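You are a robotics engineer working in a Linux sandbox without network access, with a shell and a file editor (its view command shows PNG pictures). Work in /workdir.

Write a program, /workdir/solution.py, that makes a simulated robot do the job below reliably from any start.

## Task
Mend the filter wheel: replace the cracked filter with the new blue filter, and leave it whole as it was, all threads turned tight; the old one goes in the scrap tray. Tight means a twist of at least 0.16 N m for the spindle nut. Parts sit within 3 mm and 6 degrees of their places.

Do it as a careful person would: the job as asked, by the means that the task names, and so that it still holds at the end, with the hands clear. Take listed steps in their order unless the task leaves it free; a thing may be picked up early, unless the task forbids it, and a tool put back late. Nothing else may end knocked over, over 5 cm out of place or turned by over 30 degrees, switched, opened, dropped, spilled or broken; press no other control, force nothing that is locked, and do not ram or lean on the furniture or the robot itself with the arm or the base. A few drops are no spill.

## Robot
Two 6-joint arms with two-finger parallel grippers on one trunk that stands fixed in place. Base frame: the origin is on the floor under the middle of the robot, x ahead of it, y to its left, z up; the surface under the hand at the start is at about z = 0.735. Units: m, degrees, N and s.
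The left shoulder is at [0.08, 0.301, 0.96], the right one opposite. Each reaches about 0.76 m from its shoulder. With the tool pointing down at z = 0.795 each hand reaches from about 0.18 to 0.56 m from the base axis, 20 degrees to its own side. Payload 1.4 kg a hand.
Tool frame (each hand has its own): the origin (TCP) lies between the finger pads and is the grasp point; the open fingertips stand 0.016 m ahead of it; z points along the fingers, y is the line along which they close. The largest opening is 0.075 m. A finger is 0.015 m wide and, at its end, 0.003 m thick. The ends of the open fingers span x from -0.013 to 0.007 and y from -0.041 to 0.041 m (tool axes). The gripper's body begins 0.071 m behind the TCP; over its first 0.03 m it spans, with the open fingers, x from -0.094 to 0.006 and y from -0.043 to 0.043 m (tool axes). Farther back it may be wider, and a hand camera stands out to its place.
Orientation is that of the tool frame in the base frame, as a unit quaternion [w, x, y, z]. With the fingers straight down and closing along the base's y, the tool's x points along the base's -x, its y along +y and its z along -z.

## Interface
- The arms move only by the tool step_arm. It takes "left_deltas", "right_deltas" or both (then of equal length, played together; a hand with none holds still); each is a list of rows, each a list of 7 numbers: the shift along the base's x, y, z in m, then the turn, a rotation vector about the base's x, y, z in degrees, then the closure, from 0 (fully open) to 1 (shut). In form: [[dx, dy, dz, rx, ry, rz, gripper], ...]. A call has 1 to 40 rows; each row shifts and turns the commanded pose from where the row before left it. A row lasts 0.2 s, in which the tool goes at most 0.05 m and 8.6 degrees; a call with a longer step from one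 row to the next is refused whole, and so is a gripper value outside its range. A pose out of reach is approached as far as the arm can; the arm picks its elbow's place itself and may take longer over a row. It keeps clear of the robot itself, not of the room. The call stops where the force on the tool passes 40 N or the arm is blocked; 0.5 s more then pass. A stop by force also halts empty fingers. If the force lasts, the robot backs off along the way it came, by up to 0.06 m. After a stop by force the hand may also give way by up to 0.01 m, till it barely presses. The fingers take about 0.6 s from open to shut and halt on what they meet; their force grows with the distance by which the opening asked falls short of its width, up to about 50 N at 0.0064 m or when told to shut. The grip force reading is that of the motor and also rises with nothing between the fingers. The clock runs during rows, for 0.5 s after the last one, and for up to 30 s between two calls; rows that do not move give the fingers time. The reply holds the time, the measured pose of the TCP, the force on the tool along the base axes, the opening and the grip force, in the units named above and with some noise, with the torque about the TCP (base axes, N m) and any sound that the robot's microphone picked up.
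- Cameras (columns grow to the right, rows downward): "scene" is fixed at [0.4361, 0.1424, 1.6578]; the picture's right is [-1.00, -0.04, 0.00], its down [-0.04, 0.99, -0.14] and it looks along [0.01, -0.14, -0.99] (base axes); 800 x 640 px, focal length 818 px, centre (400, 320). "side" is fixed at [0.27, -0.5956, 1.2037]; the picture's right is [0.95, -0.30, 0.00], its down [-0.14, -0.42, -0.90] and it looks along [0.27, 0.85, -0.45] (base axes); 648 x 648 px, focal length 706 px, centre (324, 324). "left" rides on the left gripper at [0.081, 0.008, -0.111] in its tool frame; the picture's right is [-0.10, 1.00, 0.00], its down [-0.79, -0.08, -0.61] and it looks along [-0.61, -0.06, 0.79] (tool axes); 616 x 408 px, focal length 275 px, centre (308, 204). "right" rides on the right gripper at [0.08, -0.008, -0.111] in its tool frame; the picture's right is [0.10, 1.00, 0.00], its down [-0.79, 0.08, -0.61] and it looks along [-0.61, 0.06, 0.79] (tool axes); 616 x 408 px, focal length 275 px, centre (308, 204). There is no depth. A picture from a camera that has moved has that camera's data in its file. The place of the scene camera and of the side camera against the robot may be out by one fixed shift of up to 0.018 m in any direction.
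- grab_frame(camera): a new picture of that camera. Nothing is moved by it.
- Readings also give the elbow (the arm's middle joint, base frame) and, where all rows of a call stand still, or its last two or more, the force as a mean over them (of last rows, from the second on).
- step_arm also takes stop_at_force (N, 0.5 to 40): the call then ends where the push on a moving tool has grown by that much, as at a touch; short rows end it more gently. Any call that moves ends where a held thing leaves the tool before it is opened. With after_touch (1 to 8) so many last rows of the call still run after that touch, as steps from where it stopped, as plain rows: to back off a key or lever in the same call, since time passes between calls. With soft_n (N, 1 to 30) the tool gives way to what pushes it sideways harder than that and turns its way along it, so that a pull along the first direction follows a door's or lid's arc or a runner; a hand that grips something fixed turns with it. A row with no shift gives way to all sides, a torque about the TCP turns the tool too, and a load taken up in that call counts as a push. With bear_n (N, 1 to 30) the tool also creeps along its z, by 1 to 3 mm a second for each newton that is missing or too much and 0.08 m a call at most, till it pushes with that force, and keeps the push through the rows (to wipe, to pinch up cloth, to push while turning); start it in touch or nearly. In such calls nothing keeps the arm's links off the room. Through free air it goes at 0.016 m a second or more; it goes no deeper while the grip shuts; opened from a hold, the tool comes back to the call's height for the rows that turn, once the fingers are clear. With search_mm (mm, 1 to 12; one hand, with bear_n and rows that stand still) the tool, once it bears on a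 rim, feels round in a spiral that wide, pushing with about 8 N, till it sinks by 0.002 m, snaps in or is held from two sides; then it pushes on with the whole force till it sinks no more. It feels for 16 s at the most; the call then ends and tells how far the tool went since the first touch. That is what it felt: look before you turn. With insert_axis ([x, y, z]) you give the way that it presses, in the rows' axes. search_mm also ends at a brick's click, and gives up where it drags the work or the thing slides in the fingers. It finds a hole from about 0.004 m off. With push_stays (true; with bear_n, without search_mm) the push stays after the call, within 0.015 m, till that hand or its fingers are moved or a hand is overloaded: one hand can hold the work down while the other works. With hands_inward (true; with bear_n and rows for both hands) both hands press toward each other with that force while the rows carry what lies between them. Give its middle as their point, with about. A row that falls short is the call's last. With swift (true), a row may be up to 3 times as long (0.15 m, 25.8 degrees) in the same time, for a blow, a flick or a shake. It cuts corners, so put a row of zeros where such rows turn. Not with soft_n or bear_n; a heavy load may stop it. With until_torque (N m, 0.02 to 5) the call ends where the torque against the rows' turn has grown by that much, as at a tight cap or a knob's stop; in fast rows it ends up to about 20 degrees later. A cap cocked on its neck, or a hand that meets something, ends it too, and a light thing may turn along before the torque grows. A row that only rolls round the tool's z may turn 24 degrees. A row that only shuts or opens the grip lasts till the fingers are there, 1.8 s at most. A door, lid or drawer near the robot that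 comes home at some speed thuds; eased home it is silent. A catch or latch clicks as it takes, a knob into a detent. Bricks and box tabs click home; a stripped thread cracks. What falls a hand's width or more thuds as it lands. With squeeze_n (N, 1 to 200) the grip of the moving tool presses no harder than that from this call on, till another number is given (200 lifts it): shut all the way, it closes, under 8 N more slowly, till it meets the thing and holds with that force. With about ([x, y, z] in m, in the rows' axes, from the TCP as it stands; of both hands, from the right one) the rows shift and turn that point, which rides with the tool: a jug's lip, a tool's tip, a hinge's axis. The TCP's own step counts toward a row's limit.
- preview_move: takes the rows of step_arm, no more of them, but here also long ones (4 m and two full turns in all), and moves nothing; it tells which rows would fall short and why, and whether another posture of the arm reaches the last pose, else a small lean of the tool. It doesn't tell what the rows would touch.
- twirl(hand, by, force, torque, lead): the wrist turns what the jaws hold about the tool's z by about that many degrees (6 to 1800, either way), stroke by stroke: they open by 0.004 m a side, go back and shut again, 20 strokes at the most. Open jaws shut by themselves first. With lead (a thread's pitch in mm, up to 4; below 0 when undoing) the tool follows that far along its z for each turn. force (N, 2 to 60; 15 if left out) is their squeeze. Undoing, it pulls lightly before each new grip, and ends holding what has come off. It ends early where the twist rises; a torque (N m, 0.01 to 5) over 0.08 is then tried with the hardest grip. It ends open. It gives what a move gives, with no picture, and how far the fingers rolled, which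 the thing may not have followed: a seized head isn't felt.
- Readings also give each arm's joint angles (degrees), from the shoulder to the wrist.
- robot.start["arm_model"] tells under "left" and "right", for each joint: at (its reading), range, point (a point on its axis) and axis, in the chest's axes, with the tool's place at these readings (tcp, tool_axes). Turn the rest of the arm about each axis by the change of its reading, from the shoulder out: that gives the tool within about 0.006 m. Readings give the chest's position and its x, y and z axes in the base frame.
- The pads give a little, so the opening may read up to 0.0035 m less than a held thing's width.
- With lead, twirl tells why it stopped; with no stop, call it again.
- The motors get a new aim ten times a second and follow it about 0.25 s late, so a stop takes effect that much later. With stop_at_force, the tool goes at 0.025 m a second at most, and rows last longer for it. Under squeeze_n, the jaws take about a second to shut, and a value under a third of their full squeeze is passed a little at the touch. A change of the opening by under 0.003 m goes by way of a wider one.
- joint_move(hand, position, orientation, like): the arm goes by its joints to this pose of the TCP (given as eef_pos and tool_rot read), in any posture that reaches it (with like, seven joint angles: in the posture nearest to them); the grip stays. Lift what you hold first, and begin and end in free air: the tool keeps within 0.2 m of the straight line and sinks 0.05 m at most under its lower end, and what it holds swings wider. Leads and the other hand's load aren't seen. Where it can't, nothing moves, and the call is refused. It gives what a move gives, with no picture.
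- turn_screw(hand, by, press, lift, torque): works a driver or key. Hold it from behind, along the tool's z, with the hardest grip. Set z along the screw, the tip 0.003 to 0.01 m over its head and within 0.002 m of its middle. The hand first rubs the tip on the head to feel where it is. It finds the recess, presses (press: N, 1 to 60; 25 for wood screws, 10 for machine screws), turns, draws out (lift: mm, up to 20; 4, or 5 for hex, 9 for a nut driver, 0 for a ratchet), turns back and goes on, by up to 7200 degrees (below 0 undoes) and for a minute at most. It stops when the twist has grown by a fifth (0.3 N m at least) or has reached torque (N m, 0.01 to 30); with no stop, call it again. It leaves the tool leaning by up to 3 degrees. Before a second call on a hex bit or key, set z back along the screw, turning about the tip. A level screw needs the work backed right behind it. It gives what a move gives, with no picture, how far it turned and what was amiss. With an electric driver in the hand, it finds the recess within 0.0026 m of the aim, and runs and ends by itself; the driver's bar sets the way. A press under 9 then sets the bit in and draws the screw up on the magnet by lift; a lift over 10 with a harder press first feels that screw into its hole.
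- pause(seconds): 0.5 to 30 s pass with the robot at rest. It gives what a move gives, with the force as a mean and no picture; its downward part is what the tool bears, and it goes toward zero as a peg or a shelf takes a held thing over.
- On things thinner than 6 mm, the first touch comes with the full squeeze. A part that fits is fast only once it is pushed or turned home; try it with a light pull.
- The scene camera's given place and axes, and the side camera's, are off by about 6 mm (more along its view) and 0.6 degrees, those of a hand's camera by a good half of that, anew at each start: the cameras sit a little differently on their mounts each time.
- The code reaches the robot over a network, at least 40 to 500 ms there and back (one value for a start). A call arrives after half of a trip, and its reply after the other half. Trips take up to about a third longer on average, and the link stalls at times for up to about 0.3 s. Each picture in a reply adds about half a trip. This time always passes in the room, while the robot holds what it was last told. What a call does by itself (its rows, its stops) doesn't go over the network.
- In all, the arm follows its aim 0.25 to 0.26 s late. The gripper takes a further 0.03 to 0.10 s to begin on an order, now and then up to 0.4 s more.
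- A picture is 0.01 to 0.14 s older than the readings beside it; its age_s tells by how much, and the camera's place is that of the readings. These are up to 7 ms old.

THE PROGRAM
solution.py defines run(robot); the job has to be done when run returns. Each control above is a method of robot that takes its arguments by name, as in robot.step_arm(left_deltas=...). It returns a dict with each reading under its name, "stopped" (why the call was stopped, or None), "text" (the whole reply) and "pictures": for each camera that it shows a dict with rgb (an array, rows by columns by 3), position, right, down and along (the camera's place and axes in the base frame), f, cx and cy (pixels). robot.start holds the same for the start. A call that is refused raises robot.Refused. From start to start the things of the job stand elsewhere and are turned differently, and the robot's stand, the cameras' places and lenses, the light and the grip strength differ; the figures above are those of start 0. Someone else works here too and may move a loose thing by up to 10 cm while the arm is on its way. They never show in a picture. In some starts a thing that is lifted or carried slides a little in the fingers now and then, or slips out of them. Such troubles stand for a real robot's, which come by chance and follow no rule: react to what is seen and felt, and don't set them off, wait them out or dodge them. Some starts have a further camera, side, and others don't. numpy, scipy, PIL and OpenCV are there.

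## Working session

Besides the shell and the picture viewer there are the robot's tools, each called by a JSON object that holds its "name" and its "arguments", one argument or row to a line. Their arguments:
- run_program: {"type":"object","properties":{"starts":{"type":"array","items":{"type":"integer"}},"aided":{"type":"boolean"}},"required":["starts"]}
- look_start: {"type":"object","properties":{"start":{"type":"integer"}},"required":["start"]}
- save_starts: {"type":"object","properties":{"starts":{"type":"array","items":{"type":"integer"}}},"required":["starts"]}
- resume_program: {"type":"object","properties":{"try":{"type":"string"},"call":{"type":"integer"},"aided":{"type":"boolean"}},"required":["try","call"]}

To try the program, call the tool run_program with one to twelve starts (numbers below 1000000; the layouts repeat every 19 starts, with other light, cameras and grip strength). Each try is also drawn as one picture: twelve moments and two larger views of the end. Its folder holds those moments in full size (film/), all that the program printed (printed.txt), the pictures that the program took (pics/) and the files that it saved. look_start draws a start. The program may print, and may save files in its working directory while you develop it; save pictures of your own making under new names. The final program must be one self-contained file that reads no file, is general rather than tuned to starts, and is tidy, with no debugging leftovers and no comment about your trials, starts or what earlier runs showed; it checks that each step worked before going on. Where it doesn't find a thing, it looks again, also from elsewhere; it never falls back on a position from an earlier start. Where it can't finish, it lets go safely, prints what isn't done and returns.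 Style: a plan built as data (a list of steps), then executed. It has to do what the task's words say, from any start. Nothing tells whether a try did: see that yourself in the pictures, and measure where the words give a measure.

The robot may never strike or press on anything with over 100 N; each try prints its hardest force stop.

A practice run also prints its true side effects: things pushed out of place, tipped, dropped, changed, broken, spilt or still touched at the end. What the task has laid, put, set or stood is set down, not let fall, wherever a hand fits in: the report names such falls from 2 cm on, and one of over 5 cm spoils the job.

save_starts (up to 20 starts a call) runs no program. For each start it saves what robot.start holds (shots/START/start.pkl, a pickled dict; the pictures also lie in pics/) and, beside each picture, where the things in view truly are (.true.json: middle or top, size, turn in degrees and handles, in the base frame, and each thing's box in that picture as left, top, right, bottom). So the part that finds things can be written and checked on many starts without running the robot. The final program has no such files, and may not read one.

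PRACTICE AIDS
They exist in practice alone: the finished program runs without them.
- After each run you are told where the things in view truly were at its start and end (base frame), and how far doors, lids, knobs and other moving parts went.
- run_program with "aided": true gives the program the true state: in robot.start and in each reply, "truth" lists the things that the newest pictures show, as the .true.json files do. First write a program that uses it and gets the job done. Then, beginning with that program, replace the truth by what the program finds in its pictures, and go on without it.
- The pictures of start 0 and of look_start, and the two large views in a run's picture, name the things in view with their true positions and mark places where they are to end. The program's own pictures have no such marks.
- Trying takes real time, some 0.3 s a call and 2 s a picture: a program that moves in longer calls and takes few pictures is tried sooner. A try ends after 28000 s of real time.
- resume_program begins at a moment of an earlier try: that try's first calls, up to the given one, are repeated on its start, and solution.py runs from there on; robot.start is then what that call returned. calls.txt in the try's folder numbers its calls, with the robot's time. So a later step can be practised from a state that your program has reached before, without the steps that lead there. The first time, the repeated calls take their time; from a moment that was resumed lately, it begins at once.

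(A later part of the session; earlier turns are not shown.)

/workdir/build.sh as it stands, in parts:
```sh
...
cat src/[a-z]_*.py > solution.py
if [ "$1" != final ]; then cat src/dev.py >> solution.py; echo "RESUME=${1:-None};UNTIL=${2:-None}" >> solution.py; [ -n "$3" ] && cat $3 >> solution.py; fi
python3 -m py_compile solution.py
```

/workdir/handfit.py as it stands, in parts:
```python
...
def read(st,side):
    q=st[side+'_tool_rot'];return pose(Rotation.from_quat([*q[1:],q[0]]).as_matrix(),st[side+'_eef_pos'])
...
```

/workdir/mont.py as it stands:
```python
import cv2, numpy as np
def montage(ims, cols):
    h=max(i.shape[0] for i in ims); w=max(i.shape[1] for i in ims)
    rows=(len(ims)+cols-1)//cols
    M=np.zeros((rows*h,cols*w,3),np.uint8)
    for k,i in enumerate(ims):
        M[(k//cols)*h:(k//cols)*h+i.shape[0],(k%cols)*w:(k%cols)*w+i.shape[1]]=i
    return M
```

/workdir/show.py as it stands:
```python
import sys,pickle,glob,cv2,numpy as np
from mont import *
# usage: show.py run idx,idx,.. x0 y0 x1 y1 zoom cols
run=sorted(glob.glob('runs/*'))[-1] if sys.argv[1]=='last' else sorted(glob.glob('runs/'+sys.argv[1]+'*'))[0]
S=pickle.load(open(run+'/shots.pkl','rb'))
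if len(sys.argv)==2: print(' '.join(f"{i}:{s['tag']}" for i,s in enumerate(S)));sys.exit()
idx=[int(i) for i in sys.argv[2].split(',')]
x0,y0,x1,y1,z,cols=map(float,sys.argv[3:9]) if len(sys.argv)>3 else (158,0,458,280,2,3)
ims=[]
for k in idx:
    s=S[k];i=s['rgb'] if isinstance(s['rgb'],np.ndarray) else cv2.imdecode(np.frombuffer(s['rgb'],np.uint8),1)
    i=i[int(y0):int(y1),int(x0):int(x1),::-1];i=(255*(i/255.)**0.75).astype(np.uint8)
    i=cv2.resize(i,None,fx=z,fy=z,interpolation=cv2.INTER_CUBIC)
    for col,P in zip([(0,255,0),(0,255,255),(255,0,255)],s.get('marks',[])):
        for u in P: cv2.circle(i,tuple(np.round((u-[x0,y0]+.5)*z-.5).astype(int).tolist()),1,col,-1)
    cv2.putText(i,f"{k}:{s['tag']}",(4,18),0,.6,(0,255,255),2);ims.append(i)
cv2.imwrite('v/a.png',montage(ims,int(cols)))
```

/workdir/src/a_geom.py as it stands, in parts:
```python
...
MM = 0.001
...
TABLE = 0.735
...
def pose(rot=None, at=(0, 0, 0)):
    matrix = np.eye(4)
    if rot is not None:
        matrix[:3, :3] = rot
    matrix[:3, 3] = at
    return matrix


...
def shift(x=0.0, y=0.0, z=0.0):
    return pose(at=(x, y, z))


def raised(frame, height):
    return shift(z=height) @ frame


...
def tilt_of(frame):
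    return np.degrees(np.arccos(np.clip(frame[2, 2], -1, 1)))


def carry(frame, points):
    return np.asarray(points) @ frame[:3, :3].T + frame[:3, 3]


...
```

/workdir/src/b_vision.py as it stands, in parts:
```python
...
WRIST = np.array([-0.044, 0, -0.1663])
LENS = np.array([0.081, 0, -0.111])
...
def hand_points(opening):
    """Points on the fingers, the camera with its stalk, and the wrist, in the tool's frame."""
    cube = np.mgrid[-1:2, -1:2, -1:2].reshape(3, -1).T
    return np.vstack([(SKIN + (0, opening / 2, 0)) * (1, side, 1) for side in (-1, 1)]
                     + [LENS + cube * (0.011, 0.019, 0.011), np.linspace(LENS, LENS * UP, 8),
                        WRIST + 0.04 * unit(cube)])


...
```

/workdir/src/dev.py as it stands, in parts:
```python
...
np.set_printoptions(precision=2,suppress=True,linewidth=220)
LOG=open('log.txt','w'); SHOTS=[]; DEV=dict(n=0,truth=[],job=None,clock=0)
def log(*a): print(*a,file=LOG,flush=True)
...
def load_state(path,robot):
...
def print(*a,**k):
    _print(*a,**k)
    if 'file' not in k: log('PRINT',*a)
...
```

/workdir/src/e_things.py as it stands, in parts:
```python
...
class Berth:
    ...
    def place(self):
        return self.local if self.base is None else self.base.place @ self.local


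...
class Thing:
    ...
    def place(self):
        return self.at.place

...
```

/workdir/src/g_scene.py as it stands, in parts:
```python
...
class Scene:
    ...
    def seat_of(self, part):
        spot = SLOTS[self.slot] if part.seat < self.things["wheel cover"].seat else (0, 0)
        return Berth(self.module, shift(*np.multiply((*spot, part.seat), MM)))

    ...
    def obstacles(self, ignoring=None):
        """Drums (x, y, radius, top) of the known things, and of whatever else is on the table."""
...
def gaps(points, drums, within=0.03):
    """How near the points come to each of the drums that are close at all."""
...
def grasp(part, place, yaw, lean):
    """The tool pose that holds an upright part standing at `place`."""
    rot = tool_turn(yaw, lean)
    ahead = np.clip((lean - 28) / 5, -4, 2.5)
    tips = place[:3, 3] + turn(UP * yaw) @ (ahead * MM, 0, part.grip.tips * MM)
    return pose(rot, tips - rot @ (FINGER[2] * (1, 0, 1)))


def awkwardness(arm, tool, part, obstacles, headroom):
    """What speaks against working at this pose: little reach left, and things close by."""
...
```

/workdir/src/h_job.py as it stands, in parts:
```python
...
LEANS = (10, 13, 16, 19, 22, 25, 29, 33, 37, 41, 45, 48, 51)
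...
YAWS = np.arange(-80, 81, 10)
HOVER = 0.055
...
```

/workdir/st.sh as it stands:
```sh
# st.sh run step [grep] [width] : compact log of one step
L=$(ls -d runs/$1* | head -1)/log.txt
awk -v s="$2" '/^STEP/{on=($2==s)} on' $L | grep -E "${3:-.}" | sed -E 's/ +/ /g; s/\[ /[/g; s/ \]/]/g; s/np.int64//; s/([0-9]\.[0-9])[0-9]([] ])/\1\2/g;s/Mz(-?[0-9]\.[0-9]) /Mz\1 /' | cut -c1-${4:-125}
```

```bash
cd /workdir && for s in 6 8 11 12; do echo "== $s"; grep "STEP\|PRINT\|choose" runs/025_start$s/log.txt | sed -E 's/ +/ /g; s/np.int64//' | cut -c1-120 | uniq | head -60; done
```

```text
== 6
STEP 0 survey scrap tray, new filter call 0 real 0s
STEP 1 unscrew spindle nut call 16 real 24s
STEP 2 set aside spindle nut call 282 real 684s
STEP 3 set aside belt pulley call 304 real 709s
 choose belt pulley [0.54 0.12]->[0.3 0.3]: ('left', (-10), 19) 1.0s
STEP 4 set aside wheel cover call 344 real 757s
 choose wheel cover [0.54 0.12]->[0.49 0.36]: ('left', (10), 19) 1.7s
STEP 5 set aside baffle ring call 381 real 800s
 choose baffle ring [0.5 0.11]->[0.3 0.41]: ('left', (10), 10) 2.3s
STEP 6 scrap cracked filter call 421 real 845s
 choose cracked filter [0.5 0.11]->[ 0.62 -0.14]: None 1.8s
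 choose cracked filter [0.5 0.11]->[ 0.38 -0.02]: ('left', (-60), 10) 1.4s
 choose cracked filter [ 0.38 -0.02]->[ 0.62 -0.14]: ('right', (20), 29) 2.1s
STEP 7 fit new filter call 509 real 941s
 choose new filter [ 0.54 -0.04]->[0.5 0.11]: ('left', (-30), 25) 2.1s
STEP 8 fit baffle ring call 546 real 985s
 choose baffle ring [0.3 0.41]->[0.5 0.11]: ('left', (10), 10) 2.6s
STEP 9 fit wheel cover call 583 real 1025s
 choose wheel cover [0.49 0.36]->[0.54 0.12]: ('left', (10), 19) 0.8s
STEP 10 fit belt pulley call 644 real 1083s
 choose belt pulley [0.3 0.3]->[0.54 0.12]: None 1.3s
 choose belt pulley [0.3 0.3]->[ 0.38 -0.02]: None 4.1s
 choose belt pulley [0.3 0.3]->[ 0.34 -0.02]: None 3.3s
 choose belt pulley [0.3 0.3]->[0.37 0.02]: None 2.4s
 choose belt pulley [0.3 0.3]->[0.33 0.02]: None 2.9s
PRINT fit belt pulley: no grip takes the belt pulley to its place
 choose belt pulley [0.3 0.3]->[0.54 0.12]: None 0.9s
 choose belt pulley [0.3 0.3]->[ 0.38 -0.02]: None 3.8s
 choose belt pulley [0.3 0.3]->[ 0.34 -0.02]: None 4.5s
 choose belt pulley [0.3 0.3]->[0.37 0.02]: None 2.9s
 choose belt pulley [0.3 0.3]->[0.33 0.02]: None 3.8s
PRINT fit belt pulley: no grip takes the belt pulley to its place
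 choose belt pulley [0.3 0.3]->[0.54 0.12]: None 1.0s
 choose belt pulley [0.3 0.3]->[ 0.38 -0.02]: None 4.1s
 choose belt pulley [0.3 0.3]->[ 0.34 -0.02]: None 2.8s
 choose belt pulley [0.3 0.3]->[0.37 0.02]: None 2.1s
 choose belt pulley [0.3 0.3]->[0.33 0.02]: None 2.4s
PRINT fit belt pulley: no grip takes the belt pulley to its place
PRINT Not done from fit belt pulley
== 8
STEP 0 survey scrap tray, new filter call 0 real 0s
STEP 1 unscrew spindle nut call 16 real 21s
STEP 2 set aside spindle nut call 198 real 563s
STEP 3 set aside belt pulley call 220 real 585s
 choose belt pulley [0.5 0.15]->[0.3 0.3]: ('left', (-10), 10) 1.0s
STEP 4 set aside wheel cover call 257 real 626s
 choose wheel cover [0.5 0.15]->[0.44 0.46]: ('left', (0), 10) 1.9s
STEP 5 set aside baffle ring call 292 real 666s
 choose baffle ring [0.45 0.15]->[0.43 0.32]: ('left', (0), 10) 1.7s
STEP 6 scrap cracked filter call 331 real 708s
 choose cracked filter [0.45 0.15]->[ 0.65 -0.05]: None 1.3s
 choose cracked filter [0.45 0.15]->[ 0.38 -0.02]: ('left', (-70), 10) 2.0s
 choose cracked filter [ 0.38 -0.02]->[ 0.65 -0.05]: None 2.3s
 choose cracked filter [0.45 0.15]->[ 0.34 -0.02]: ('left', (-70), 10) 1.8s
 choose cracked filter [ 0.34 -0.02]->[ 0.65 -0.05]: None 2.9s
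 choose cracked filter [0.45 0.15]->[0.37 0.02]: ('left', (-70), 10) 2.1s
 choose cracked filter [0.37 0.02]->[ 0.65 -0.05]: None 3.4s
 choose cracked filter [0.45 0.15]->[ 0.36 -0.06]: ('left', (-70), 10) 1.7s
 choose cracked filter [ 0.36 -0.06]->[ 0.65 -0.05]: None 1.9s
PRINT scrap cracked filter: no grip takes the cracked filter to its place
 choose cracked filter [0.45 0.15]->[ 0.65 -0.05]: None 1.3s
 choose cracked filter [0.45 0.15]->[ 0.38 -0.02]: ('left', (-70), 10) 1.4s
 choose cracked filter [ 0.38 -0.02]->[ 0.65 -0.05]: None 2.4s
 choose cracked filter [0.45 0.15]->[ 0.34 -0.02]: ('left', (-70), 10) 2.4s
 choose cracked filter [ 0.34 -0.02]->[ 0.65 -0.05]: None 2.9s
 choose cracked filter [0.45 0.15]->[0.37 0.02]: ('left', (-70), 10) 1.9s
 choose cracked filter [0.37 0.02]->[ 0.65 -0.05]: None 2.3s
 choose cracked filter [0.45 0.15]->[ 0.36 -0.06]: ('left', (-70), 10) 1.4s
 choose cracked filter [ 0.36 -0.06]->[ 0.65 -0.05]: None 2.1s
PRINT scrap cracked filter: no grip takes the cracked filter to its place
 choose cracked filter [0.45 0.15]->[ 0.65 -0.05]: None 2.7s
 choose cracked filter [0.45 0.15]->[ 0.38 -0.02]: ('left', (-70), 10) 3.8s
 choose cracked filter [ 0.38 -0.02]->[ 0.65 -0.05]: None 4.6s
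 choose cracked filter [0.45 0.15]->[ 0.34 -0.02]: ('left', (-70), 10) 3.0s
 choose cracked filter [ 0.34 -0.02]->[ 0.65 -0.05]: None 5.8s
 choose cracked filter [0.45 0.15]->[0.37 0.02]: ('left', (-70), 10) 2.1s
 choose cracked filter [0.37 0.02]->[ 0.65 -0.05]: None 3.2s
 choose cracked filter [0.45 0.15]->[ 0.36 -0.06]: ('left', (-70), 10) 1.8s
 choose cracked filter [ 0.36 -0.06]->[ 0.65 -0.05]: None 3.0s
PRINT scrap cracked filter: no grip takes the cracked filter to its place
PRINT Not done from scrap cracked filter
== 11
STEP 0 survey scrap tray, new filter call 0 real 0s
STEP 1 unscrew spindle nut call 16 real 29s
STEP 2 set aside spindle nut call 290 real 735s
STEP 3 set aside belt pulley call 311 real 762s
 choose belt pulley [0.5 0.06]->[0.45 0.23]: ('left', (-20), 19) 1.3s
STEP 4 set aside wheel cover call 350 real 809s
 choose wheel cover [0.5 0.06]->[ 0.33 -0.08]: ('left', (-20), 19) 0.9s
STEP 5 set aside baffle ring call 391 real 861s
 choose baffle ring [0.45 0.07]->[0.52 0.35]: ('left', (-20), 10) 1.8s
STEP 6 scrap cracked filter call 429 real 907s
 choose cracked filter [0.45 0.07]->[ 0.68 -0.04]: None 1.5s
 choose cracked filter [0.45 0.07]->[0.32 0.05]: ('left', (-10), 10) 1.8s
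 choose cracked filter [0.32 0.05]->[ 0.68 -0.04]: ('right', (70), 48) 3.9s
 choose cracked filter [0.32 0.05]->[ 0.68 -0.04]: ('right', (70), 48) 4.7s
PRINT scrap cracked filter: the cracked filter cannot be put there as it is held
 choose cracked filter [0.33 0.13]->[ 0.68 -0.04]: ('right', (70), 51) 3.5s
PRINT scrap cracked filter: the cracked filter is not where it was
STEP 7 fit new filter call 558 real 1065s
 choose new filter [ 0.54 -0.13]->[0.45 0.07]: None 2.1s
 choose new filter [ 0.54 -0.13]->[0.32 0.05]: ('right', (40), 16) 2.7s
 choose new filter [0.32 0.05]->[0.45 0.07]: ('left', (-10), 10) 2.0s
PRINT fit new filter: the new filter is not where it was
 choose new filter [ 0.54 -0.13]->[0.45 0.07]: None 1.3s
 choose new filter [ 0.54 -0.13]->[0.32 0.05]: ('right', (30), 16) 2.5s
 choose new filter [0.32 0.05]->[0.45 0.07]: ('left', (-10), 10) 1.8s
PRINT fit new filter: the new filter is not where it was
 choose new filter [ 0.54 -0.13]->[0.45 0.07]: None 1.3s
 choose new filter [ 0.54 -0.13]->[0.32 0.05]: ('right', (20), 16) 2.0s
 choose new filter [0.32 0.05]->[0.45 0.07]: ('left', (-10), 10) 1.5s
 choose new filter [0.32 0.05]->[0.45 0.07]: ('left', (-10), 10) 1.8s
STEP 8 fit baffle ring call 673 real 1230s
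 choose baffle ring [0.52 0.35]->[0.45 0.07]: None 1.9s
 choose baffle ring [0.52 0.35]->[0.31 0.05]: None 4.4s
 choose baffle ring [0.52 0.35]->[0.31 0.09]: None 4.8s
 choose baffle ring [0.52 0.35]->[0.33 0.13]: None 4.9s
 choose baffle ring [0.52 0.35]->[0.35 0.17]: None 4.2s
PRINT fit baffle ring: no grip takes the baffle ring to its place
 choose baffle ring [0.52 0.35]->[0.45 0.07]: None 2.1s
 choose baffle ring [0.52 0.35]->[0.31 0.05]: None 4.4s
 choose baffle ring [0.52 0.35]->[0.31 0.09]: None 4.6s
 choose baffle ring [0.52 0.35]->[0.33 0.13]: None 4.5s
 choose baffle ring [0.52 0.35]->[0.35 0.17]: None 4.4s
PRINT fit baffle ring: no grip takes the baffle ring to its place
 choose baffle ring [0.52 0.35]->[0.45 0.07]: None 1.9s
 choose baffle ring [0.52 0.35]->[0.31 0.05]: None 4.6s
 choose baffle ring [0.52 0.35]->[0.31 0.09]: None 4.5s
 choose baffle ring [0.52 0.35]->[0.33 0.13]: None 3.9s
 choose baffle ring [0.52 0.35]->[0.35 0.17]: None 3.8s
PRINT fit baffle ring: no grip takes the baffle ring to its place
PRINT Not done from fit baffle ring
== 12
STEP 0 survey scrap tray, new filter call 0 real 0s
STEP 1 unscrew spindle nut call 16 real 24s
STEP 2 set aside spindle nut call 259 real 654s
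STEP 3 set aside belt pulley call 281 real 677s
 choose belt pulley [0.53 0.08]->[0.45 0.33]: ('left', (-20), 19) 1.1s
STEP 4 set aside wheel cover call 320 real 723s
 choose wheel cover [0.53 0.08]->[0.33 0.2 ]: ('left', (0), 19) 0.8s
STEP 5 set aside baffle ring call 360 real 776s
 choose baffle ring [0.49 0.08]->[0.3 0.34]: ('left', (-80), 10) 4.8s
STEP 6 scrap cracked filter call 398 real 826s
 choose cracked filter [0.49 0.08]->[ 0.54 -0.24]: None 2.1s
 choose cracked filter [0.49 0.08]->[ 0.38 -0.02]: ('left', (-80), 10) 2.0s
 choose cracked filter [ 0.38 -0.02]->[ 0.54 -0.24]: ('right', (30), 10) 1.1s
 choose cracked filter [ 0.38 -0.02]->[ 0.54 -0.24]: ('right', (30), 10) 1.3s
STEP 7 fit new filter call 480 real 917s
 choose new filter [ 0.54 -0.1 ]->[0.49 0.08]: None 2.7s
 choose new filter [ 0.54 -0.1 ]->[ 0.38 -0.02]: ('right', (30), 16) 1.3s
 choose new filter [ 0.38 -0.02]->[0.49 0.08]: ('left', (-80), 10) 2.3s
PRINT fit new filter: the new filter is not where it was
 choose new filter [ 0.54 -0.1 ]->[0.49 0.08]: None 1.2s
 choose new filter [ 0.54 -0.1 ]->[ 0.38 -0.02]: ('right', (40), 16) 2.0s
 choose new filter [ 0.38 -0.02]->[0.49 0.08]: ('left', (-80), 10) 2.0s
PRINT fit new filter: the new filter is not where it was
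 choose new filter [ 0.54 -0.1 ]->[0.49 0.08]: None 1.3s
 choose new filter [ 0.54 -0.1 ]->[ 0.38 -0.02]: ('right', (20), 16) 0.9s
 choose new filter [ 0.38 -0.02]->[0.49 0.08]: ('left', (-80), 10) 1.8s
 choose new filter [ 0.38 -0.02]->[0.49 0.08]: ('left', (-80), 10) 1.6s
STEP 8 fit baffle ring call 584 real 1049s
 choose baffle ring [0.3 0.34]->[0.49 0.08]: None 2.0s
 choose baffle ring [0.3 0.34]->[ 0.38 -0.02]: None 3.0s
 choose baffle ring [0.3 0.34]->[ 0.34 -0.02]: None 3.4s
 choose baffle ring [0.3 0.34]->[0.36 0.02]: None 2.8s
 choose baffle ring [0.3 0.34]->[ 0.36 -0.06]: None 1.7s
PRINT fit baffle ring: no grip takes the baffle ring to its place
 choose baffle ring [0.3 0.34]->[0.49 0.08]: None 2.0s
 choose baffle ring [0.3 0.34]->[ 0.38 -0.02]: None 2.7s
 choose baffle ring [0.3 0.34]->[ 0.34 -0.02]: None 3.2s
 choose baffle ring [0.3 0.34]->[0.36 0.02]: None 3.3s
 choose baffle ring [0.3 0.34]->[ 0.36 -0.06]: None 3.3s
PRINT fit baffle ring: no grip takes the baffle ring to its place
 choose baffle ring [0.3 0.34]->[0.49 0.08]: None 2.4s
 choose baffle ring [0.3 0.34]->[ 0.38 -0.02]: None 3.3s
 choose baffle ring [0.3 0.34]->[ 0.34 -0.02]: None 2.9s
 choose baffle ring [0.3 0.34]->[0.36 0.02]: None 2.5s
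 choose baffle ring [0.3 0.34]->[ 0.36 -0.06]: None 2.3s
PRINT fit baffle ring: no grip takes the baffle ring to its place
PRINT Not done from fit baffle ring
```

```bash
cd /workdir && sh st.sh 025_start12 7 "." 150 | head -90
```

```text
STEP 7 fit new filter call 480 real 917s
 choose new filter [0.5 -0.1]->[0.4 0.0]: None 2.7s
 choose new filter [0.5 -0.1]->[0.3 -0.0]: ('right', (30), 16) 1.3s
 choose new filter [0.3 -0.0]->[0.4 0.0]: ('left', (-80), 10) 2.3s
 481 t669 r jaws n1 cmd[0. 0. 0.] got[0.1 -0. 0.1] at[-9.0 -321.2 56.4] y30 l14 F[1. 0.2 -1.5] Mz-0.0 w33.7
 482 t671 r travel n6 cmd[6.5 142.4 27.4] got[8.4 139.8 27.8] at[-0.5 -181.4 84.3] y30 l17 F[0. 0.1 1.4] Mz0.0 w33.7
 483 look#106 right close_in
 new filter share0.6 n54 tries3 d[-5.5 -4.6 -2.1] turn[1.0 -0.1 -0.2]
 484 t673 r close_in n4 cmd[-3.8 -3.7 -30.2] got[-3.7 -2.0 -31.1] at[-4.3 -183.5 53.2] y30 l16 F[0.2 -0.4 0.9] Mz0.0 w33.7
 485 look#107 right close_in
 new filter share0.8 n65 tries3 d[1.8 1.1 -4.3] turn[0.6 0.0 0.]
 486 t675 r close_in n2 cmd[1.3 -0.5 -15.2] got[1.6 -1.3 -14.7] at[-2.7 -184.8 38.4] y30 l16 F[-1.6 0.6 0.5] Mz-0.0 w33.7
 487 look#108 right close_in
 new filter NOT FOUND [0.72, 0.72, 0.7, 0.72, 0.72, 0.69, 0.6]
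 488 look#109 right close_in
 new filter NOT FOUND [0.69, 0.69, 0.69, 0.7, 0.69, 0.69, 0.7]
PRINT fit new filter: the new filter is not where it was
 489 t677 r jaws n1 cmd[0. 0. 0.] got[-0.9 -0.6 -2.2] at[-3.6 -185.4 36.2] y30 l16 F[2.9 1.7 -0.6] Mz-0.0 w41.7
 490 t681 r recover n15 cmd[-1.2 -0.6 69.8] got[1.0 1.0 70.9] at[-2.5 -184.4 107.1] y30 l16 F[-3.7 -2.4 -0.6] Mz0.0 w41.7
 491 t685 r travel n18 cmd[-259.6 -329.0 128.4] got[-263.2 -317.2 137.9] at[-265.8 -501.7 245.0] y-0 l0 F[0.8 -0.1 -1.1] Mz-0.0 w41.7
 492 look#110 scene pictures
 near share0.8 n481 d[0.7 0.2 -1.8] turn[-0.3 0.0 -0.0]
 fit locate_seated share0.4 n24 d[-0.5 -0.4 -5.1] turn[0.2 -0.2 -0.]
 fit locate_seated share0.4 n24 d[-0.2 -0.2 -2.4] turn[0.1 -0.0 -0.]
 fit locate_seated share0.4 n25 d[-0.8 -0.5 -7.8] turn[0.3 -0.4 -0.]
 fit locate_seated share0.4 n25 d[-0.8 -0.5 -8.4] turn[0.3 -0.5 -0.]
 new filter share0.8 n66 tries1 d[3.4 3.0 6.5] turn[0.3 -0.2 -0.]
 choose new filter [0.5 -0.1]->[0.4 0.0]: None 1.2s
 choose new filter [0.5 -0.1]->[0.3 -0.0]: ('right', (40), 16) 2.0s
 choose new filter [0.3 -0.0]->[0.4 0.0]: ('left', (-80), 10) 2.0s
 493 t691 r jaws n1 cmd[0. 0. 0.] got[0.4 -0.3 0.3] at[-265.3 -502.0 245.4] y-0 l0 F[-0.2 0.2 -0.7] Mz-0.0 w33.6
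 494 t696 r travel n18 cmd[263.8 332.0 -154.4] got[267.6 321.8 -162.2] at[2.2 -180.1 83.1] y40 l16 F[2.9 1.7 -0.4] Mz-0.0 w33.6
 495 look#111 right close_in
 new filter share0.7 n60 tries3 d[-2. 0.1 -9.5] turn[0.3 0.1 -0.0]
 496 t698 r close_in n5 cmd[-3.2 -0.8 -36.4] got[-5.6 -2.9 -36.4] at[-3.3 -183.1 46.7] y40 l16 F[1.8 1.5 0.3] Mz-0.0 w33.6
 497 look#112 right close_in
 new filter NOT FOUND [0.75, 0.75, 0.74, 0.75, 0.77, 0.7]
 498 look#113 right close_in
 new filter NOT FOUND [0.75, 0.74, 0.75, 0.74, 0.72, 0.7]
PRINT fit new filter: the new filter is not where it was
 499 t701 r jaws n1 cmd[0. 0. 0.] got[0.6 -0.0 -0.3] at[-2.6 -183.1 46.4] y40 l16 F[-1.1 0.5 0.5] Mz-0.0 w41.9
 500 t704 r recover n14 cmd[-1.2 -0.6 69.8] got[-0.3 -0.3 68.1] at[-2.9 -183.4 114.5] y40 l16 F[0.7 -0.4 -1.9] Mz0.0 w41.9
 501 t709 r travel n18 cmd[-259.1 -329.9 121.1] got[-261.1 -318.7 130.4] at[-264.0 -502.2 244.9] y-0 l0 F[2. -0.4 0.2] Mz-0.0 w41.9
 502 look#114 scene pictures
 near share0.8 n483 d[0.0 0.0 -0.1] turn[-0.0 -0.0 -0.]
 fit locate_seated share0.4 n23 d[-0.5 -0.4 -5.1] turn[0.2 -0.2 -0.]
 fit locate_seated share0.4 n23 d[-0.2 -0.2 -2.4] turn[0.1 -0.0 -0.]
 fit locate_seated share0.4 n23 d[-0.8 -0.5 -7.8] turn[0.3 -0.5 -0.]
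 fit locate_seated share0.4 n23 d[-0.9 -0.5 -8.4] turn[0.3 -0.5 -0.]
 new filter share0.8 n67 tries1 d[1.9 -0.1 9.6] turn[0.3 -0.2 -0.]
 choose new filter [0.5 -0.1]->[0.4 0.0]: None 1.3s
 choose new filter [0.5 -0.1]->[0.3 -0.0]: ('right', (20), 16) 0.9s
 choose new filter [0.3 -0.0]->[0.4 0.0]: ('left', (-80), 10) 1.8s
 503 t714 r jaws n1 cmd[0. 0. 0.] got[-0.5 -0.0 0.7] at[-264.6 -502.3 245.6] y-1 l0 F[1.3 0.4 1.7] Mz-0.0 w33.5
 504 t718 r travel n18 cmd[262.8 332.7 -154.5] got[263.7 323.3 -161.6] at[-0.8 -178.9 84.0] y21 l16 F[7.2 3. -0.8] Mz-0.0 w33.5
 505 look#115 right close_in
 new filter share0.7 n60 tries3 d[-5.2 -2.7 -3.] turn[1. 0.4 -0.0]
 506 t720 r close_in n4 cmd[-3.7 -4.5 -30.8] got[-5.1 -5.5 -32.6] at[-6.0 -184.5 51.4] y20 l16 F[5. 2.8 0.4] Mz0.0 w33.5
 507 look#116 right close_in
 new filter share0.7 n60 tries3 d[0.8 -0.8 0.0] turn[1.1 -0.3 0.0]
 508 t722 r close_in n2 cmd[1.9 0.2 -9.7] got[3.5 0.1 -8.2] at[-2.4 -184.4 43.1] y20 l16 F[4.5 1.7 0.3] Mz-0.0 w33.5
 509 look#117 right close_in
 new filter share0.7 n63 tries2 d[-0.2 -0.3 -0.8] turn[0.6 -0.4 -0.0]
 510 t724 r close_in n4 cmd[-1.7 -0.2 -13.4] got[-1.7 -0.9 -14.5] at[-4.1 -185.4 28.6] y20 l16 F[-5.1 -2.4 0.2] Mz-0.0 w33.5
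 511 look#118 right close_in
 new filter share0.9 n73 tries1 d[-1.3 0.8 -0.0] turn[0.3 -0.0 0.]
 512 t726 r close_in n2 cmd[-1.6 1.5 -6.] got[-1.6 1.6 -5.5] at[-5.8 -183.7 23.0] y20 l16 F[2.3 0.9 0.8] Mz-0.0 w33.5
 513 look#119 right close_in
 new filter share0.9 n72 tries1 d[-0.3 1.9 0.2] turn[0.3 -0.1 -0.]
 514 t728 r close_in n1 cmd[-0.4 1.8 -0.1] got[-1.0 1.0 -1.8] at[-6.8 -182.7 21.2] y20 l16 F[3.4 1.4 0.4] Mz0.0 w33.5
 515 look#120 right close_in
 new filter share0.9 n75 tries1 d[-0.0 0.1 0.1] turn[0.6 -0.2 0.]
 516 t729 r close_in n1 cmd[0.4 0.9 1.8] got[2.0 1.1 2.2] at[-4.7 -181.5 23.4] y20 l16 F[0.9 0.5 -0.1] Mz0.0 w33.5
 517 t731 r jaws n1 cmd[0. 0. 0.] got[-1.1 0.1 0.0] at[-5.8 -181.4 23.4] y20 l16 F[-2.4 -2. 0.] Mz0.0 w23.8
 518 look#121 right take_hold
 fit take_hold share0.9 n54 d[0. 0.2 0.2] turn[0.2 -0.0 0.]
 519 t733 r pick n5 cmd[-0.3 -0.1 19.9] got[-0.0 0.0 19.0] at[-5.9 -181.3 42.5] y20 l16 F[-4. -2.5 -0.7] Mz0.0 w23.8
 520 t735 r travel n3 cmd[-0.8 -0.4 49.9] got[-1.6 -0.3 47.8] at[-7.5 -181.7 90.4] y20 l16 F[-1.1 -2. -1.2] Mz-0.0 w23.8
 521 t737 r travel n7 cmd[-149.2 75.4 -1.9] got[-147.2 79.7 4.6] at[-154.8 -102.0 95.0] y20 l16 F[4.4 4.4 -0.6] Mz0.0 w23.8
 522 t738 r travel n2 cmd[-0.2 -0.6 -23.9] got[-0.6 -0.0 -22.2] at[-155.4 -102.0 72.8] y20 l16 F[0.2 -0.1 2.1] Mz0.0 w23.8
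 523 look#122 right set_down
 belief-truth blue filter [-4.0 -0.4 1.7] tilt0/0.4
 fit mind_grip share0.9 n57 d[0.2 0.2 -0.4] turn[-0.0 0.0 0.]
 524 t740 r set_down n3 cmd[0.0 -0.9 -18.2] got[0.5 -1.7 -18.2] at[-154.9 -103.7 54.6] y20 l16 F[0.1 0.6 0.7] Mz-0.0 w23.8
 525 t741 r feel n1 cmd[0.0 0.0 -2.2] got[-0.4 -0.3 -2.6] at[-155.3 -104.0 51.9] y20 l16 F[0.5 0.9 0.6] Mz-0.0 w23.8
 526 t742 r feel n1 cmd[0.0 0.0 -2.2] got[0.0 0.3 -1.8] at[-155.2 -103.7 50.1] y20 l16 F[0.2 -0.1 1.4] Mz0.0 w23.8
 527 t743 r feel n1 cmd[0.0 0.0 -2.2] got[0.2 -0.4 -2.5] at[-155.0 -104.1 47.6] y20 l16 F[2. 4.4 -0.5] Mz-0.0 w23.8
 528 t744 r feel n1 cmd[0.0 0.0 -2.2] got[-0.1 0.1 -2.0] at[-155.1 -103.9 45.6] y20 l16 F[0.4 0.3 0.4] Mz0.0 w23.8
 529 t745 r feel n1 cmd[0.0 0.0 -2.2] got[0.0 0.2 -2.7] at[-155.0 -103.7 42.8] y20 l16 F[-0.4 0.8 2.4] Mz0.0 w23.8
 530 t746 r feel n1 cmd[0.0 0.0 -2.2] got[-0.8 -0.6 -2.4] at[-155.9 -104.3 40.4] y20 l16 F[-1.5 -0.8 0.6] Mz0.0 w23.8
```

```bash
cd /workdir && python3 show.py 025_start12 106,107,108,112,117,119 200 40 420 260 2.4 3
```

```text
(no output)
```

View /workdir/v/a.png

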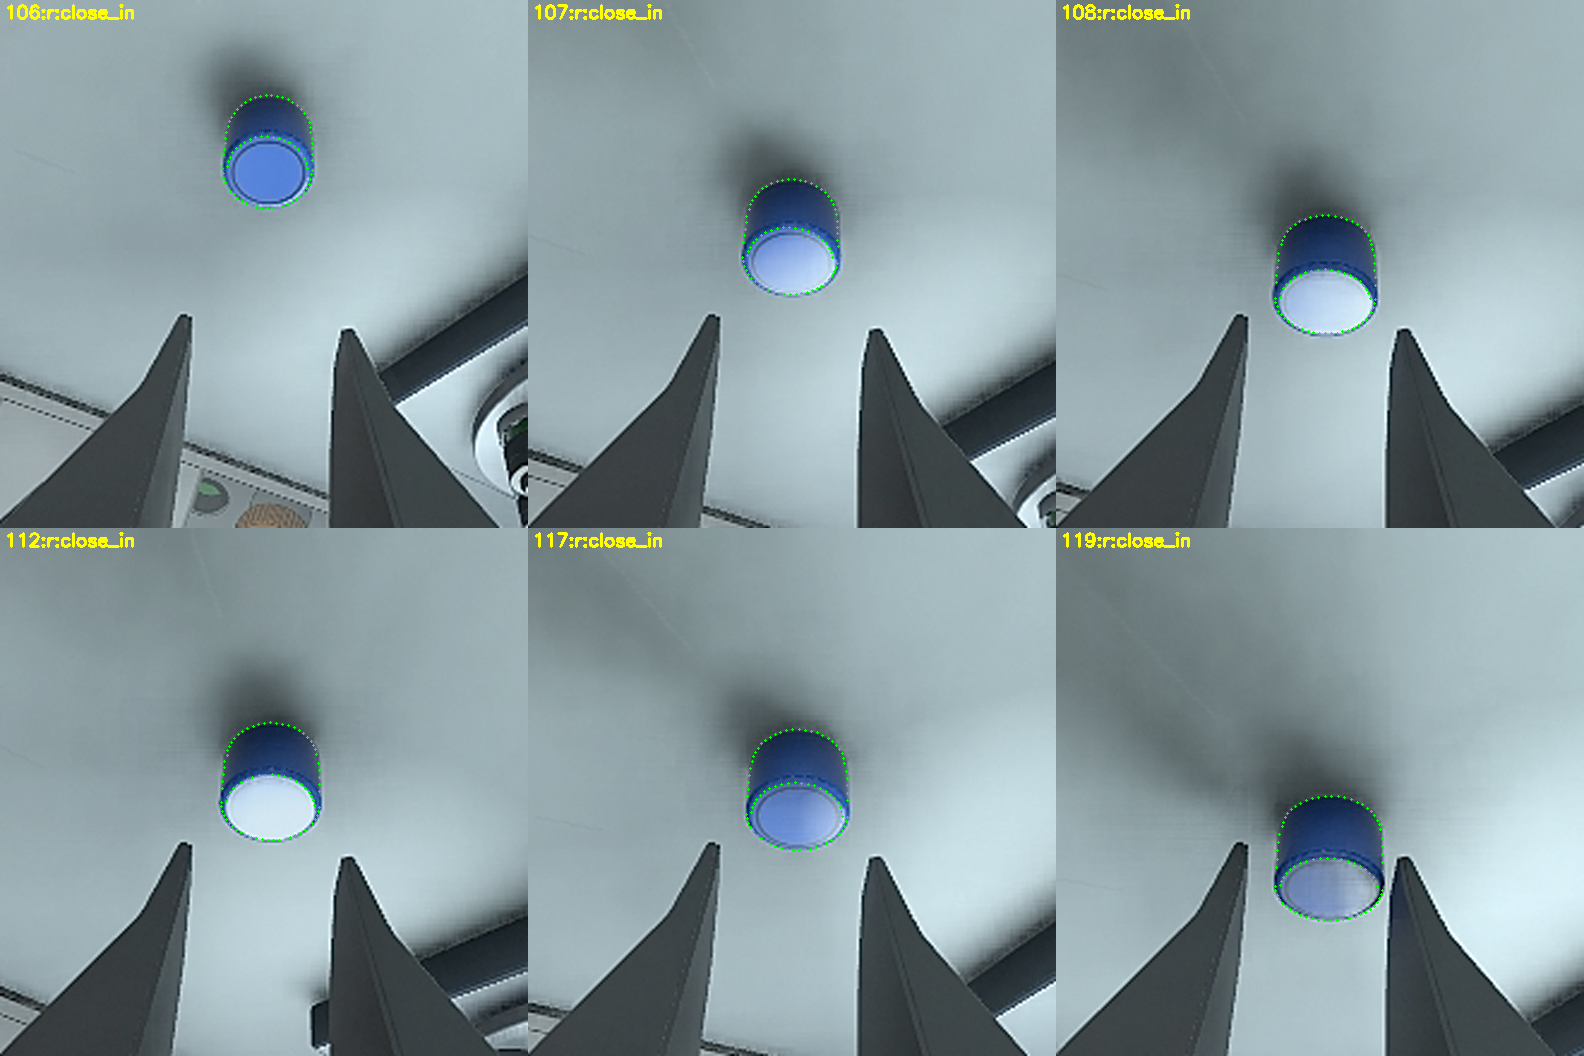

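```bash
cd /workdir && cat > off.py <<'EOF'
from lib import *
exec(open('src/dev.py').read().replace("open('log.txt','w')","open('/dev/null','w')"))
class R: start=None
def state(run,n): return load_state(f'runs/{run}/state_{n}.pkl',R())
def why(arm,tool,part,obstacles,headroom):
    slack=min(arm.slack(tool),arm.slack(raised(tool,headroom))+3)
    if slack<0: return ' reach'
    if carry(tool,[WRIST,LENS])[:,0].min()<0.185: return '  back'
    points=carry(tool,np.vstack([hand_points(g*MM) for g in (part.grip.opening,part.grip.width)]))
    known,unknown=(gaps(points,d) for d in obstacles)
    c=[5-slack,-0.5-known.min(initial=1)/MM,1-(points[:,2].min()-TABLE)/MM]
    if max(c)>0: return f" {'skt'[int(np.argmax(c))]}{max(c):4.1f}"
    return f"{awkwardness(arm,tool,part,obstacles,headroom):6.1f}"
def table(job,name,place,side='left',leans=LEANS,head=HOVER):
    part=job.scene.things[name];arm=job.arms[side];ob=job.scene.obstacles(part)
    print(name,place[:3,3],side);print('   '+''.join(f"{y:6d}" for y in YAWS))
    for l in leans: print(f"{l:3d}"+''.join(why(arm,grasp(part,place,y,l),part,ob,head) for y in YAWS))
def things(job):
    for n,t in job.scene.things.items():
        if t.at: print(n,np.round(t.place[:3,3],3).tolist(),t.lost,f"{tilt_of(t.place):.1f}")
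EOF
cat > t5.py <<'EOF'
from off import *
j=state('025_start6',10);things(j);table(j,'belt pulley',j.scene.things['belt pulley'].place,leans=LEANS[:6])
p=j.scene.things['belt pulley'];table(j,'belt pulley',j.scene.seat_of(p).place,leans=LEANS[:6],head=HOVER+.027)
for s in (11,12):
    j=state(f'025_start{s}',8);things(j);p=j.scene.things['baffle ring'];table(j,'baffle ring',p.place,leans=LEANS[:6]);table(j,'baffle ring',j.scene.seat_of(p).place,leans=LEANS[:6])
EOF
python3 t5.py
```

```text
module [0.544, 0.115, 0.735] False 0.0
scrap tray [0.618, -0.14, 0.737] False 0.0
new filter [0.5, 0.105, 0.767] False 0.0
cracked filter [0.619, -0.14, 0.739] False 0.0
baffle ring [0.5, 0.105, 0.778] False 0.0
wheel cover [0.544, 0.115, 0.791] False 0.0
belt pulley [0.301, 0.299, 0.732] False 0.0
spindle nut [0.36, 0.361, 0.734] False 0.0
belt pulley [0.3  0.3  0.73] left
      -80   -70   -60   -50   -40   -30   -20   -10     0    10    20    30    40    50    60    70    80
 10 t 0.0 t 0.0 t 0.0 t 0.0 t 0.0 t 0.0 t 0.0 t 0.0 t 0.0 t 0.0 t 0.0 t 0.0 t 0.0 t 0.0 t 0.0 t 0.0 t 0.0
 13 t 0.0 t 0.0 t 0.0 t 0.0 t 0.0 t 0.0 t 0.0 t 0.0 t 0.0 t 0.0 t 0.0 t 0.0 t 0.0 t 0.0 t 0.0 t 0.0 t 0.0
 16 t 0.1 t 0.1 t 0.1 t 0.1 t 0.1 t 0.1 t 0.1 t 0.1 t 0.1 t 0.1 t 0.1 t 0.1 t 0.1 t 0.1 t 0.1 t 0.1 t 0.1
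 19 t 0.1 t 0.1 t 0.1 t 0.1 t 0.1 t 0.1 t 0.1 t 0.1 t 0.1 t 0.1 t 0.1 t 0.1 t 0.1 t 0.1 t 0.1 t 0.1 t 0.1
 22 t 0.2 t 0.2 t 0.2 t 0.2 t 0.2 t 0.2 t 0.2  back  back  back t 0.2 t 0.2 t 0.2 t 0.2 t 0.2 t 0.2 t 0.2
 25 t 0.3 t 0.3 t 0.3 t 0.3 t 0.3 t 0.3 t 0.3  back  back  back t 0.3 t 0.3 t 0.3 t 0.3 t 0.3 t 0.3 t 0.3
belt pulley [0.54 0.12 0.81] left
      -80   -70   -60   -50   -40   -30   -20   -10     0    10    20    30    40    50    60    70    80
 10 reach reach reach reach reach reach reach reach reach reach reach reach reach reach reach reach reach
 13 reach reach reach reach reach reach reach reach reach reach reach reach reach reach reach reach reach
 16 reach s 0.1   3.8   3.3   3.0   2.8   2.7   2.8   3.0   3.3   3.8 s 0.3 reach reach reach reach reach
 19   4.3   3.3   2.6   2.0   1.9   1.8   1.8   1.8   1.9   2.1   2.6   3.4   4.4 reach reach reach reach
 22   3.5   2.4   2.1   2.0   1.9   1.8   1.8   1.8   1.9   2.0   2.1   2.5   3.5 s 0.2 reach reach reach
 25   2.8   2.3   2.1   2.0   1.9   1.8   1.8   1.8   1.9   2.0   2.1   2.3   2.9   4.4 reach reach reach
module [0.496, 0.056, 0.735] False 0.0
scrap tray [0.676, -0.04, 0.734] False 0.0
new filter [0.452, 0.067, 0.768] False 0.0
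cracked filter [0.677, -0.044, 0.735] False 0.0
baffle ring [0.52, 0.351, 0.732] False 0.0
wheel cover [0.331, -0.081, 0.738] False 0.0
belt pulley [0.451, 0.23, 0.733] False 0.0
spindle nut [0.475, 0.3, 0.734] False 0.0
baffle ring [0.52 0.35 0.73] left
      -80   -70   -60   -50   -40   -30   -20   -10     0    10    20    30    40    50    60    70    80
 10 t 1.0 t 1.0 t 1.0 t 1.0 t 1.0 t 1.0 t 1.0 t 1.0 t 1.0 t 1.0 t 1.0 t 1.0 t 1.0 t 1.0 t 1.0 t 1.0 t 1.0
 13 t 1.0 t 1.0 t 1.0 t 1.0 t 1.0 t 1.0 t 1.0 t 1.0 t 1.0 t 1.0 t 1.0 t 1.0 t 1.0 t 1.0 t 1.0 t 1.0 t 1.0
 16 t 1.0 t 1.0 t 1.0 t 1.0 t 1.0 t 1.0 t 1.0 t 1.0 t 1.0 t 1.0 t 1.0 t 1.0 t 1.0 t 1.0 t 1.0 t 1.0 t 1.0
 19 t 1.1 t 1.1 t 1.1 t 1.1 t 1.1 t 1.1 t 1.1 t 1.1 t 1.1 t 1.1 t 1.1 t 1.1 t 1.1 t 1.1 t 1.1 t 1.1 t 1.1
 22 t 1.2 t 1.2 t 1.2 t 1.2 t 1.2 t 1.2 t 1.2 t 1.2 t 1.2 t 1.2 t 1.2 t 1.2 t 1.2 t 1.2 t 1.2 t 1.2 t 1.2
 25 t 1.2 t 1.2 t 1.2 t 1.2 t 1.2 t 1.2 t 1.2 t 1.2 t 1.2 t 1.2 t 1.2 t 1.2 t 1.2 t 1.2 t 1.2 t 1.2 t 1.2
baffle ring [0.45 0.07 0.78] left
      -80   -70   -60   -50   -40   -30   -20   -10     0    10    20    30    40    50    60    70    80
 10   4.9   5.9   7.2 k 1.6 k 1.2   6.3   4.1   4.2   5.1 k 1.0 k 2.6   8.1   7.2   6.1   5.4   5.8   8.1
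 13   4.7   5.4   6.6 k 0.2   6.6   5.0   4.0   4.2   4.2   6.5 k 1.0   7.8   6.9   5.8   5.2   5.5   8.0
 16   4.4   5.4   6.2   6.9   5.4   4.0   3.9   4.1   3.8   5.2   7.1   7.2   6.6   5.6   5.0   5.2   8.0
 19   4.4   5.3   6.1   6.0   4.4   3.4   3.8   4.1   3.6   4.3   5.9   6.6   6.4   5.5   4.9   5.0   8.0
 22   4.4   5.2   5.8   5.1   3.7   3.1   3.7   3.9   3.5   3.7   5.1   6.3   6.3   5.6   4.9   4.9 s 0.0
 25   4.5   5.1   5.6   4.8   3.4   3.0   3.6   3.8   3.4   3.4   4.6   6.0   6.2   5.7   4.9   5.2 s 1.6
module [0.535, 0.083, 0.735] False 0.0
scrap tray [0.528, -0.24, 0.724] False 0.0
new filter [0.49, 0.084, 0.766] False 0.0
cracked filter [0.529, -0.238, 0.734] False 0.0
baffle ring [0.301, 0.343, 0.733] False 0.0
wheel cover [0.329, 0.2, 0.735] False 0.0
belt pulley [0.449, 0.331, 0.733] False 0.0
spindle nut [0.359, 0.33, 0.735] False 0.0
baffle ring [0.3  0.34 0.73] left
      -80   -70   -60   -50   -40   -30   -20   -10     0    10    20    30    40    50    60    70    80
 10 t 0.3 t 0.3 t 0.3 t 0.3 t 0.3 t 0.3 t 0.3 t 0.3 t 0.3 t 0.3 t 0.3 t 0.3 t 0.3 t 0.3 t 0.3 t 0.3 t 0.3
 13 t 0.3 t 0.3 t 0.3 t 0.3 t 0.3 t 0.3 t 0.3 t 0.3 t 0.3 t 0.3 t 0.3 t 0.3 t 0.3 t 0.3 t 0.3 t 0.3 t 0.3
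 16 t 0.4 t 0.4 t 0.4 t 0.4 t 0.4 t 0.4 t 0.4 t 0.4 t 0.4 t 0.4 t 0.4 t 0.4 t 0.4 t 0.4 t 0.4 t 0.4 t 0.4
 19 t 0.4 t 0.4 t 0.4 t 0.4 t 0.4 t 0.4 t 0.4 t 0.4 t 0.4 t 0.4 t 0.4 t 0.4 t 0.4 t 0.4 t 0.4 t 0.4 t 0.4
 22 t 0.5 t 0.5 t 0.5 t 0.5 t 0.5 t 0.5 t 0.5  back  back  back t 0.5 t 0.5 t 0.5 t 0.5 t 0.5 t 0.5 t 0.5
 25 t 0.6 t 0.6 t 0.6 t 0.6 t 0.6 t 0.6 t 0.6  back  back  back t 0.6 t 0.6 t 0.6 t 0.6 t 0.6 t 0.6 t 0.6
baffle ring [0.49 0.08 0.78] left
      -80   -70   -60   -50   -40   -30   -20   -10     0    10    20    30    40    50    60    70    80
 10   4.1   4.5   5.5   6.9 k 1.4 k 2.1 k 0.6   4.2   4.3   4.7 k 0.6 k 2.9   8.5   7.6   6.4   5.8   5.9
 13   3.9   4.3   5.1   6.4   7.4   6.8   5.5   3.9   4.2   4.2   6.3 k 0.8   8.1   7.2   6.1   5.6   5.7
 16   3.6   4.2   5.0   6.0   6.9   5.7   4.4   3.8   4.2   3.9   5.1   6.9   7.4   6.9   6.0   5.4   5.7
 19   3.6   4.1   5.0   5.9   6.1   4.7   3.6   3.8   4.1   3.8   4.3   5.8   6.9   6.7   6.0   5.4   5.8
 22   3.4   4.1   4.9   5.8   5.3   3.8   3.1   3.7   4.0   3.7   3.7   5.0   6.4   6.7   6.0   5.3   6.1
 25   3.4   4.2   4.9   5.5   4.9   3.5   3.0   3.5   3.9   3.6   3.4   4.5   6.1   6.5   6.0   5.4   6.3
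```

```bash
cd /workdir && cat > t5.py <<'EOF'
from off import *
j=state('025_start8',6);things(j);p=j.scene.things['cracked filter']
tr=j.scene.tray.place@shift(z=.004)
table(j,p.name,tr,'right',LEANS[6:]);table(j,p.name,tr,'left',LEANS[8:])
table(j,p.name,pose(at=(.38,-.02,.735)),'right',LEANS[6:])
import matplotlib
EOF
python3 t5.py 2>&1 | grep -v Error; ls runs/025_start8
```

```text
module [0.5, 0.15, 0.735] False 0.0
scrap tray [0.654, -0.051, 0.714] False 0.0
new filter [0.546, -0.011, 0.736] False 0.0
cracked filter [0.455, 0.147, 0.767] False 0.0
baffle ring [0.431, 0.32, 0.735] False 0.0
wheel cover [0.44, 0.461, 0.736] False 0.0
belt pulley [0.3, 0.301, 0.733] False 0.0
spindle nut [0.361, 0.36, 0.734] False 0.0
cracked filter [ 0.65 -0.05  0.72] right
      -80   -70   -60   -50   -40   -30   -20   -10     0    10    20    30    40    50    60    70    80
 29 reach reach reach reach reach reach reach reach reach reach reach reach reach reach reach reach reach
 33 reach reach reach reach reach reach reach reach reach reach reach reach reach reach reach reach reach
 37 reach reach reach reach reach reach reach reach reach reach t 9.8 t 9.8 reach reach reach reach reach
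 41 reach reach reach reach reach reach reach reach t 9.9 t 9.9 t 9.9 t 9.9 t 9.9 t 9.9 reach reach reach
 45 reach reach reach reach reach reach reach t10.0 t10.0 t10.0 t10.0 t10.0 t10.0 t10.0 t10.0 reach reach
 48 reach reach reach reach reach reach t10.0 t10.0 t10.0 t10.0 t10.0 t10.0 t10.0 t10.0 t10.0 reach reach
 51 reach reach reach reach reach reach t10.1 t10.1 t10.1 t10.1 t10.1 t10.1 t10.1 t10.1 t10.1 t10.1 reach
cracked filter [ 0.65 -0.05  0.72] left
      -80   -70   -60   -50   -40   -30   -20   -10     0    10    20    30    40    50    60    70    80
 37 reach reach reach reach reach reach reach reach reach reach reach reach reach reach reach reach reach
 41 reach reach reach reach reach reach reach reach reach reach reach reach reach reach reach reach reach
 45 reach reach reach reach reach reach reach reach reach reach reach reach reach reach reach reach reach
 48 reach reach reach reach reach reach reach reach reach reach reach reach reach reach reach reach reach
 51 reach reach reach reach t10.1 t10.1 t10.1 reach reach reach reach reach reach reach reach reach reach
cracked filter [ 0.38 -0.02  0.73] right
      -80   -70   -60   -50   -40   -30   -20   -10     0    10    20    30    40    50    60    70    80
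 29 reach reach   3.4   1.7   1.4   1.0   0.8   0.5   0.4   0.2   0.1   0.0   0.0   0.0   0.1   0.2   0.3
 33 reach reach   4.0   1.7   1.4   1.0   0.8   0.5   0.4   0.2   0.1   0.0   0.0   0.0   0.1   0.2   0.3
 37 reach reach s 1.4   1.7   1.4   1.0   0.8   0.5   0.4   0.2   0.1   0.0   0.0   0.0   0.1   0.2   5.2
 41 reach reach s 4.3   2.1   1.4   1.0   0.8   0.5   0.4   0.2   0.1   0.0   0.0   0.0   0.1   1.1   7.3
 45 reach reach reach   2.8   1.4   1.1   0.8   0.5   0.4   0.2   0.1   0.0   0.0   0.0   0.1   1.2   8.3
 48 reach reach reach   3.5   1.4   1.1   0.8   0.5   0.4   0.2   0.1   0.0   0.0   0.0   0.1   1.1   8.3
 51 reach reach reach s 0.6   1.4   1.1   0.8   0.5   0.4   0.2   0.1   0.0   0.0   0.0   0.1   1.0   8.3
Traceback (most recent call last):
  File "/workdir/t5.py", line 6, in <module>
    import matplotlib
calls.txt
film
film.png
log.txt
pics
printed.txt
shots.pkl
solution.py
state_0.pkl
state_1.pkl
state_2.pkl
state_3.pkl
state_4.pkl
state_5.pkl
state_6.pkl
```

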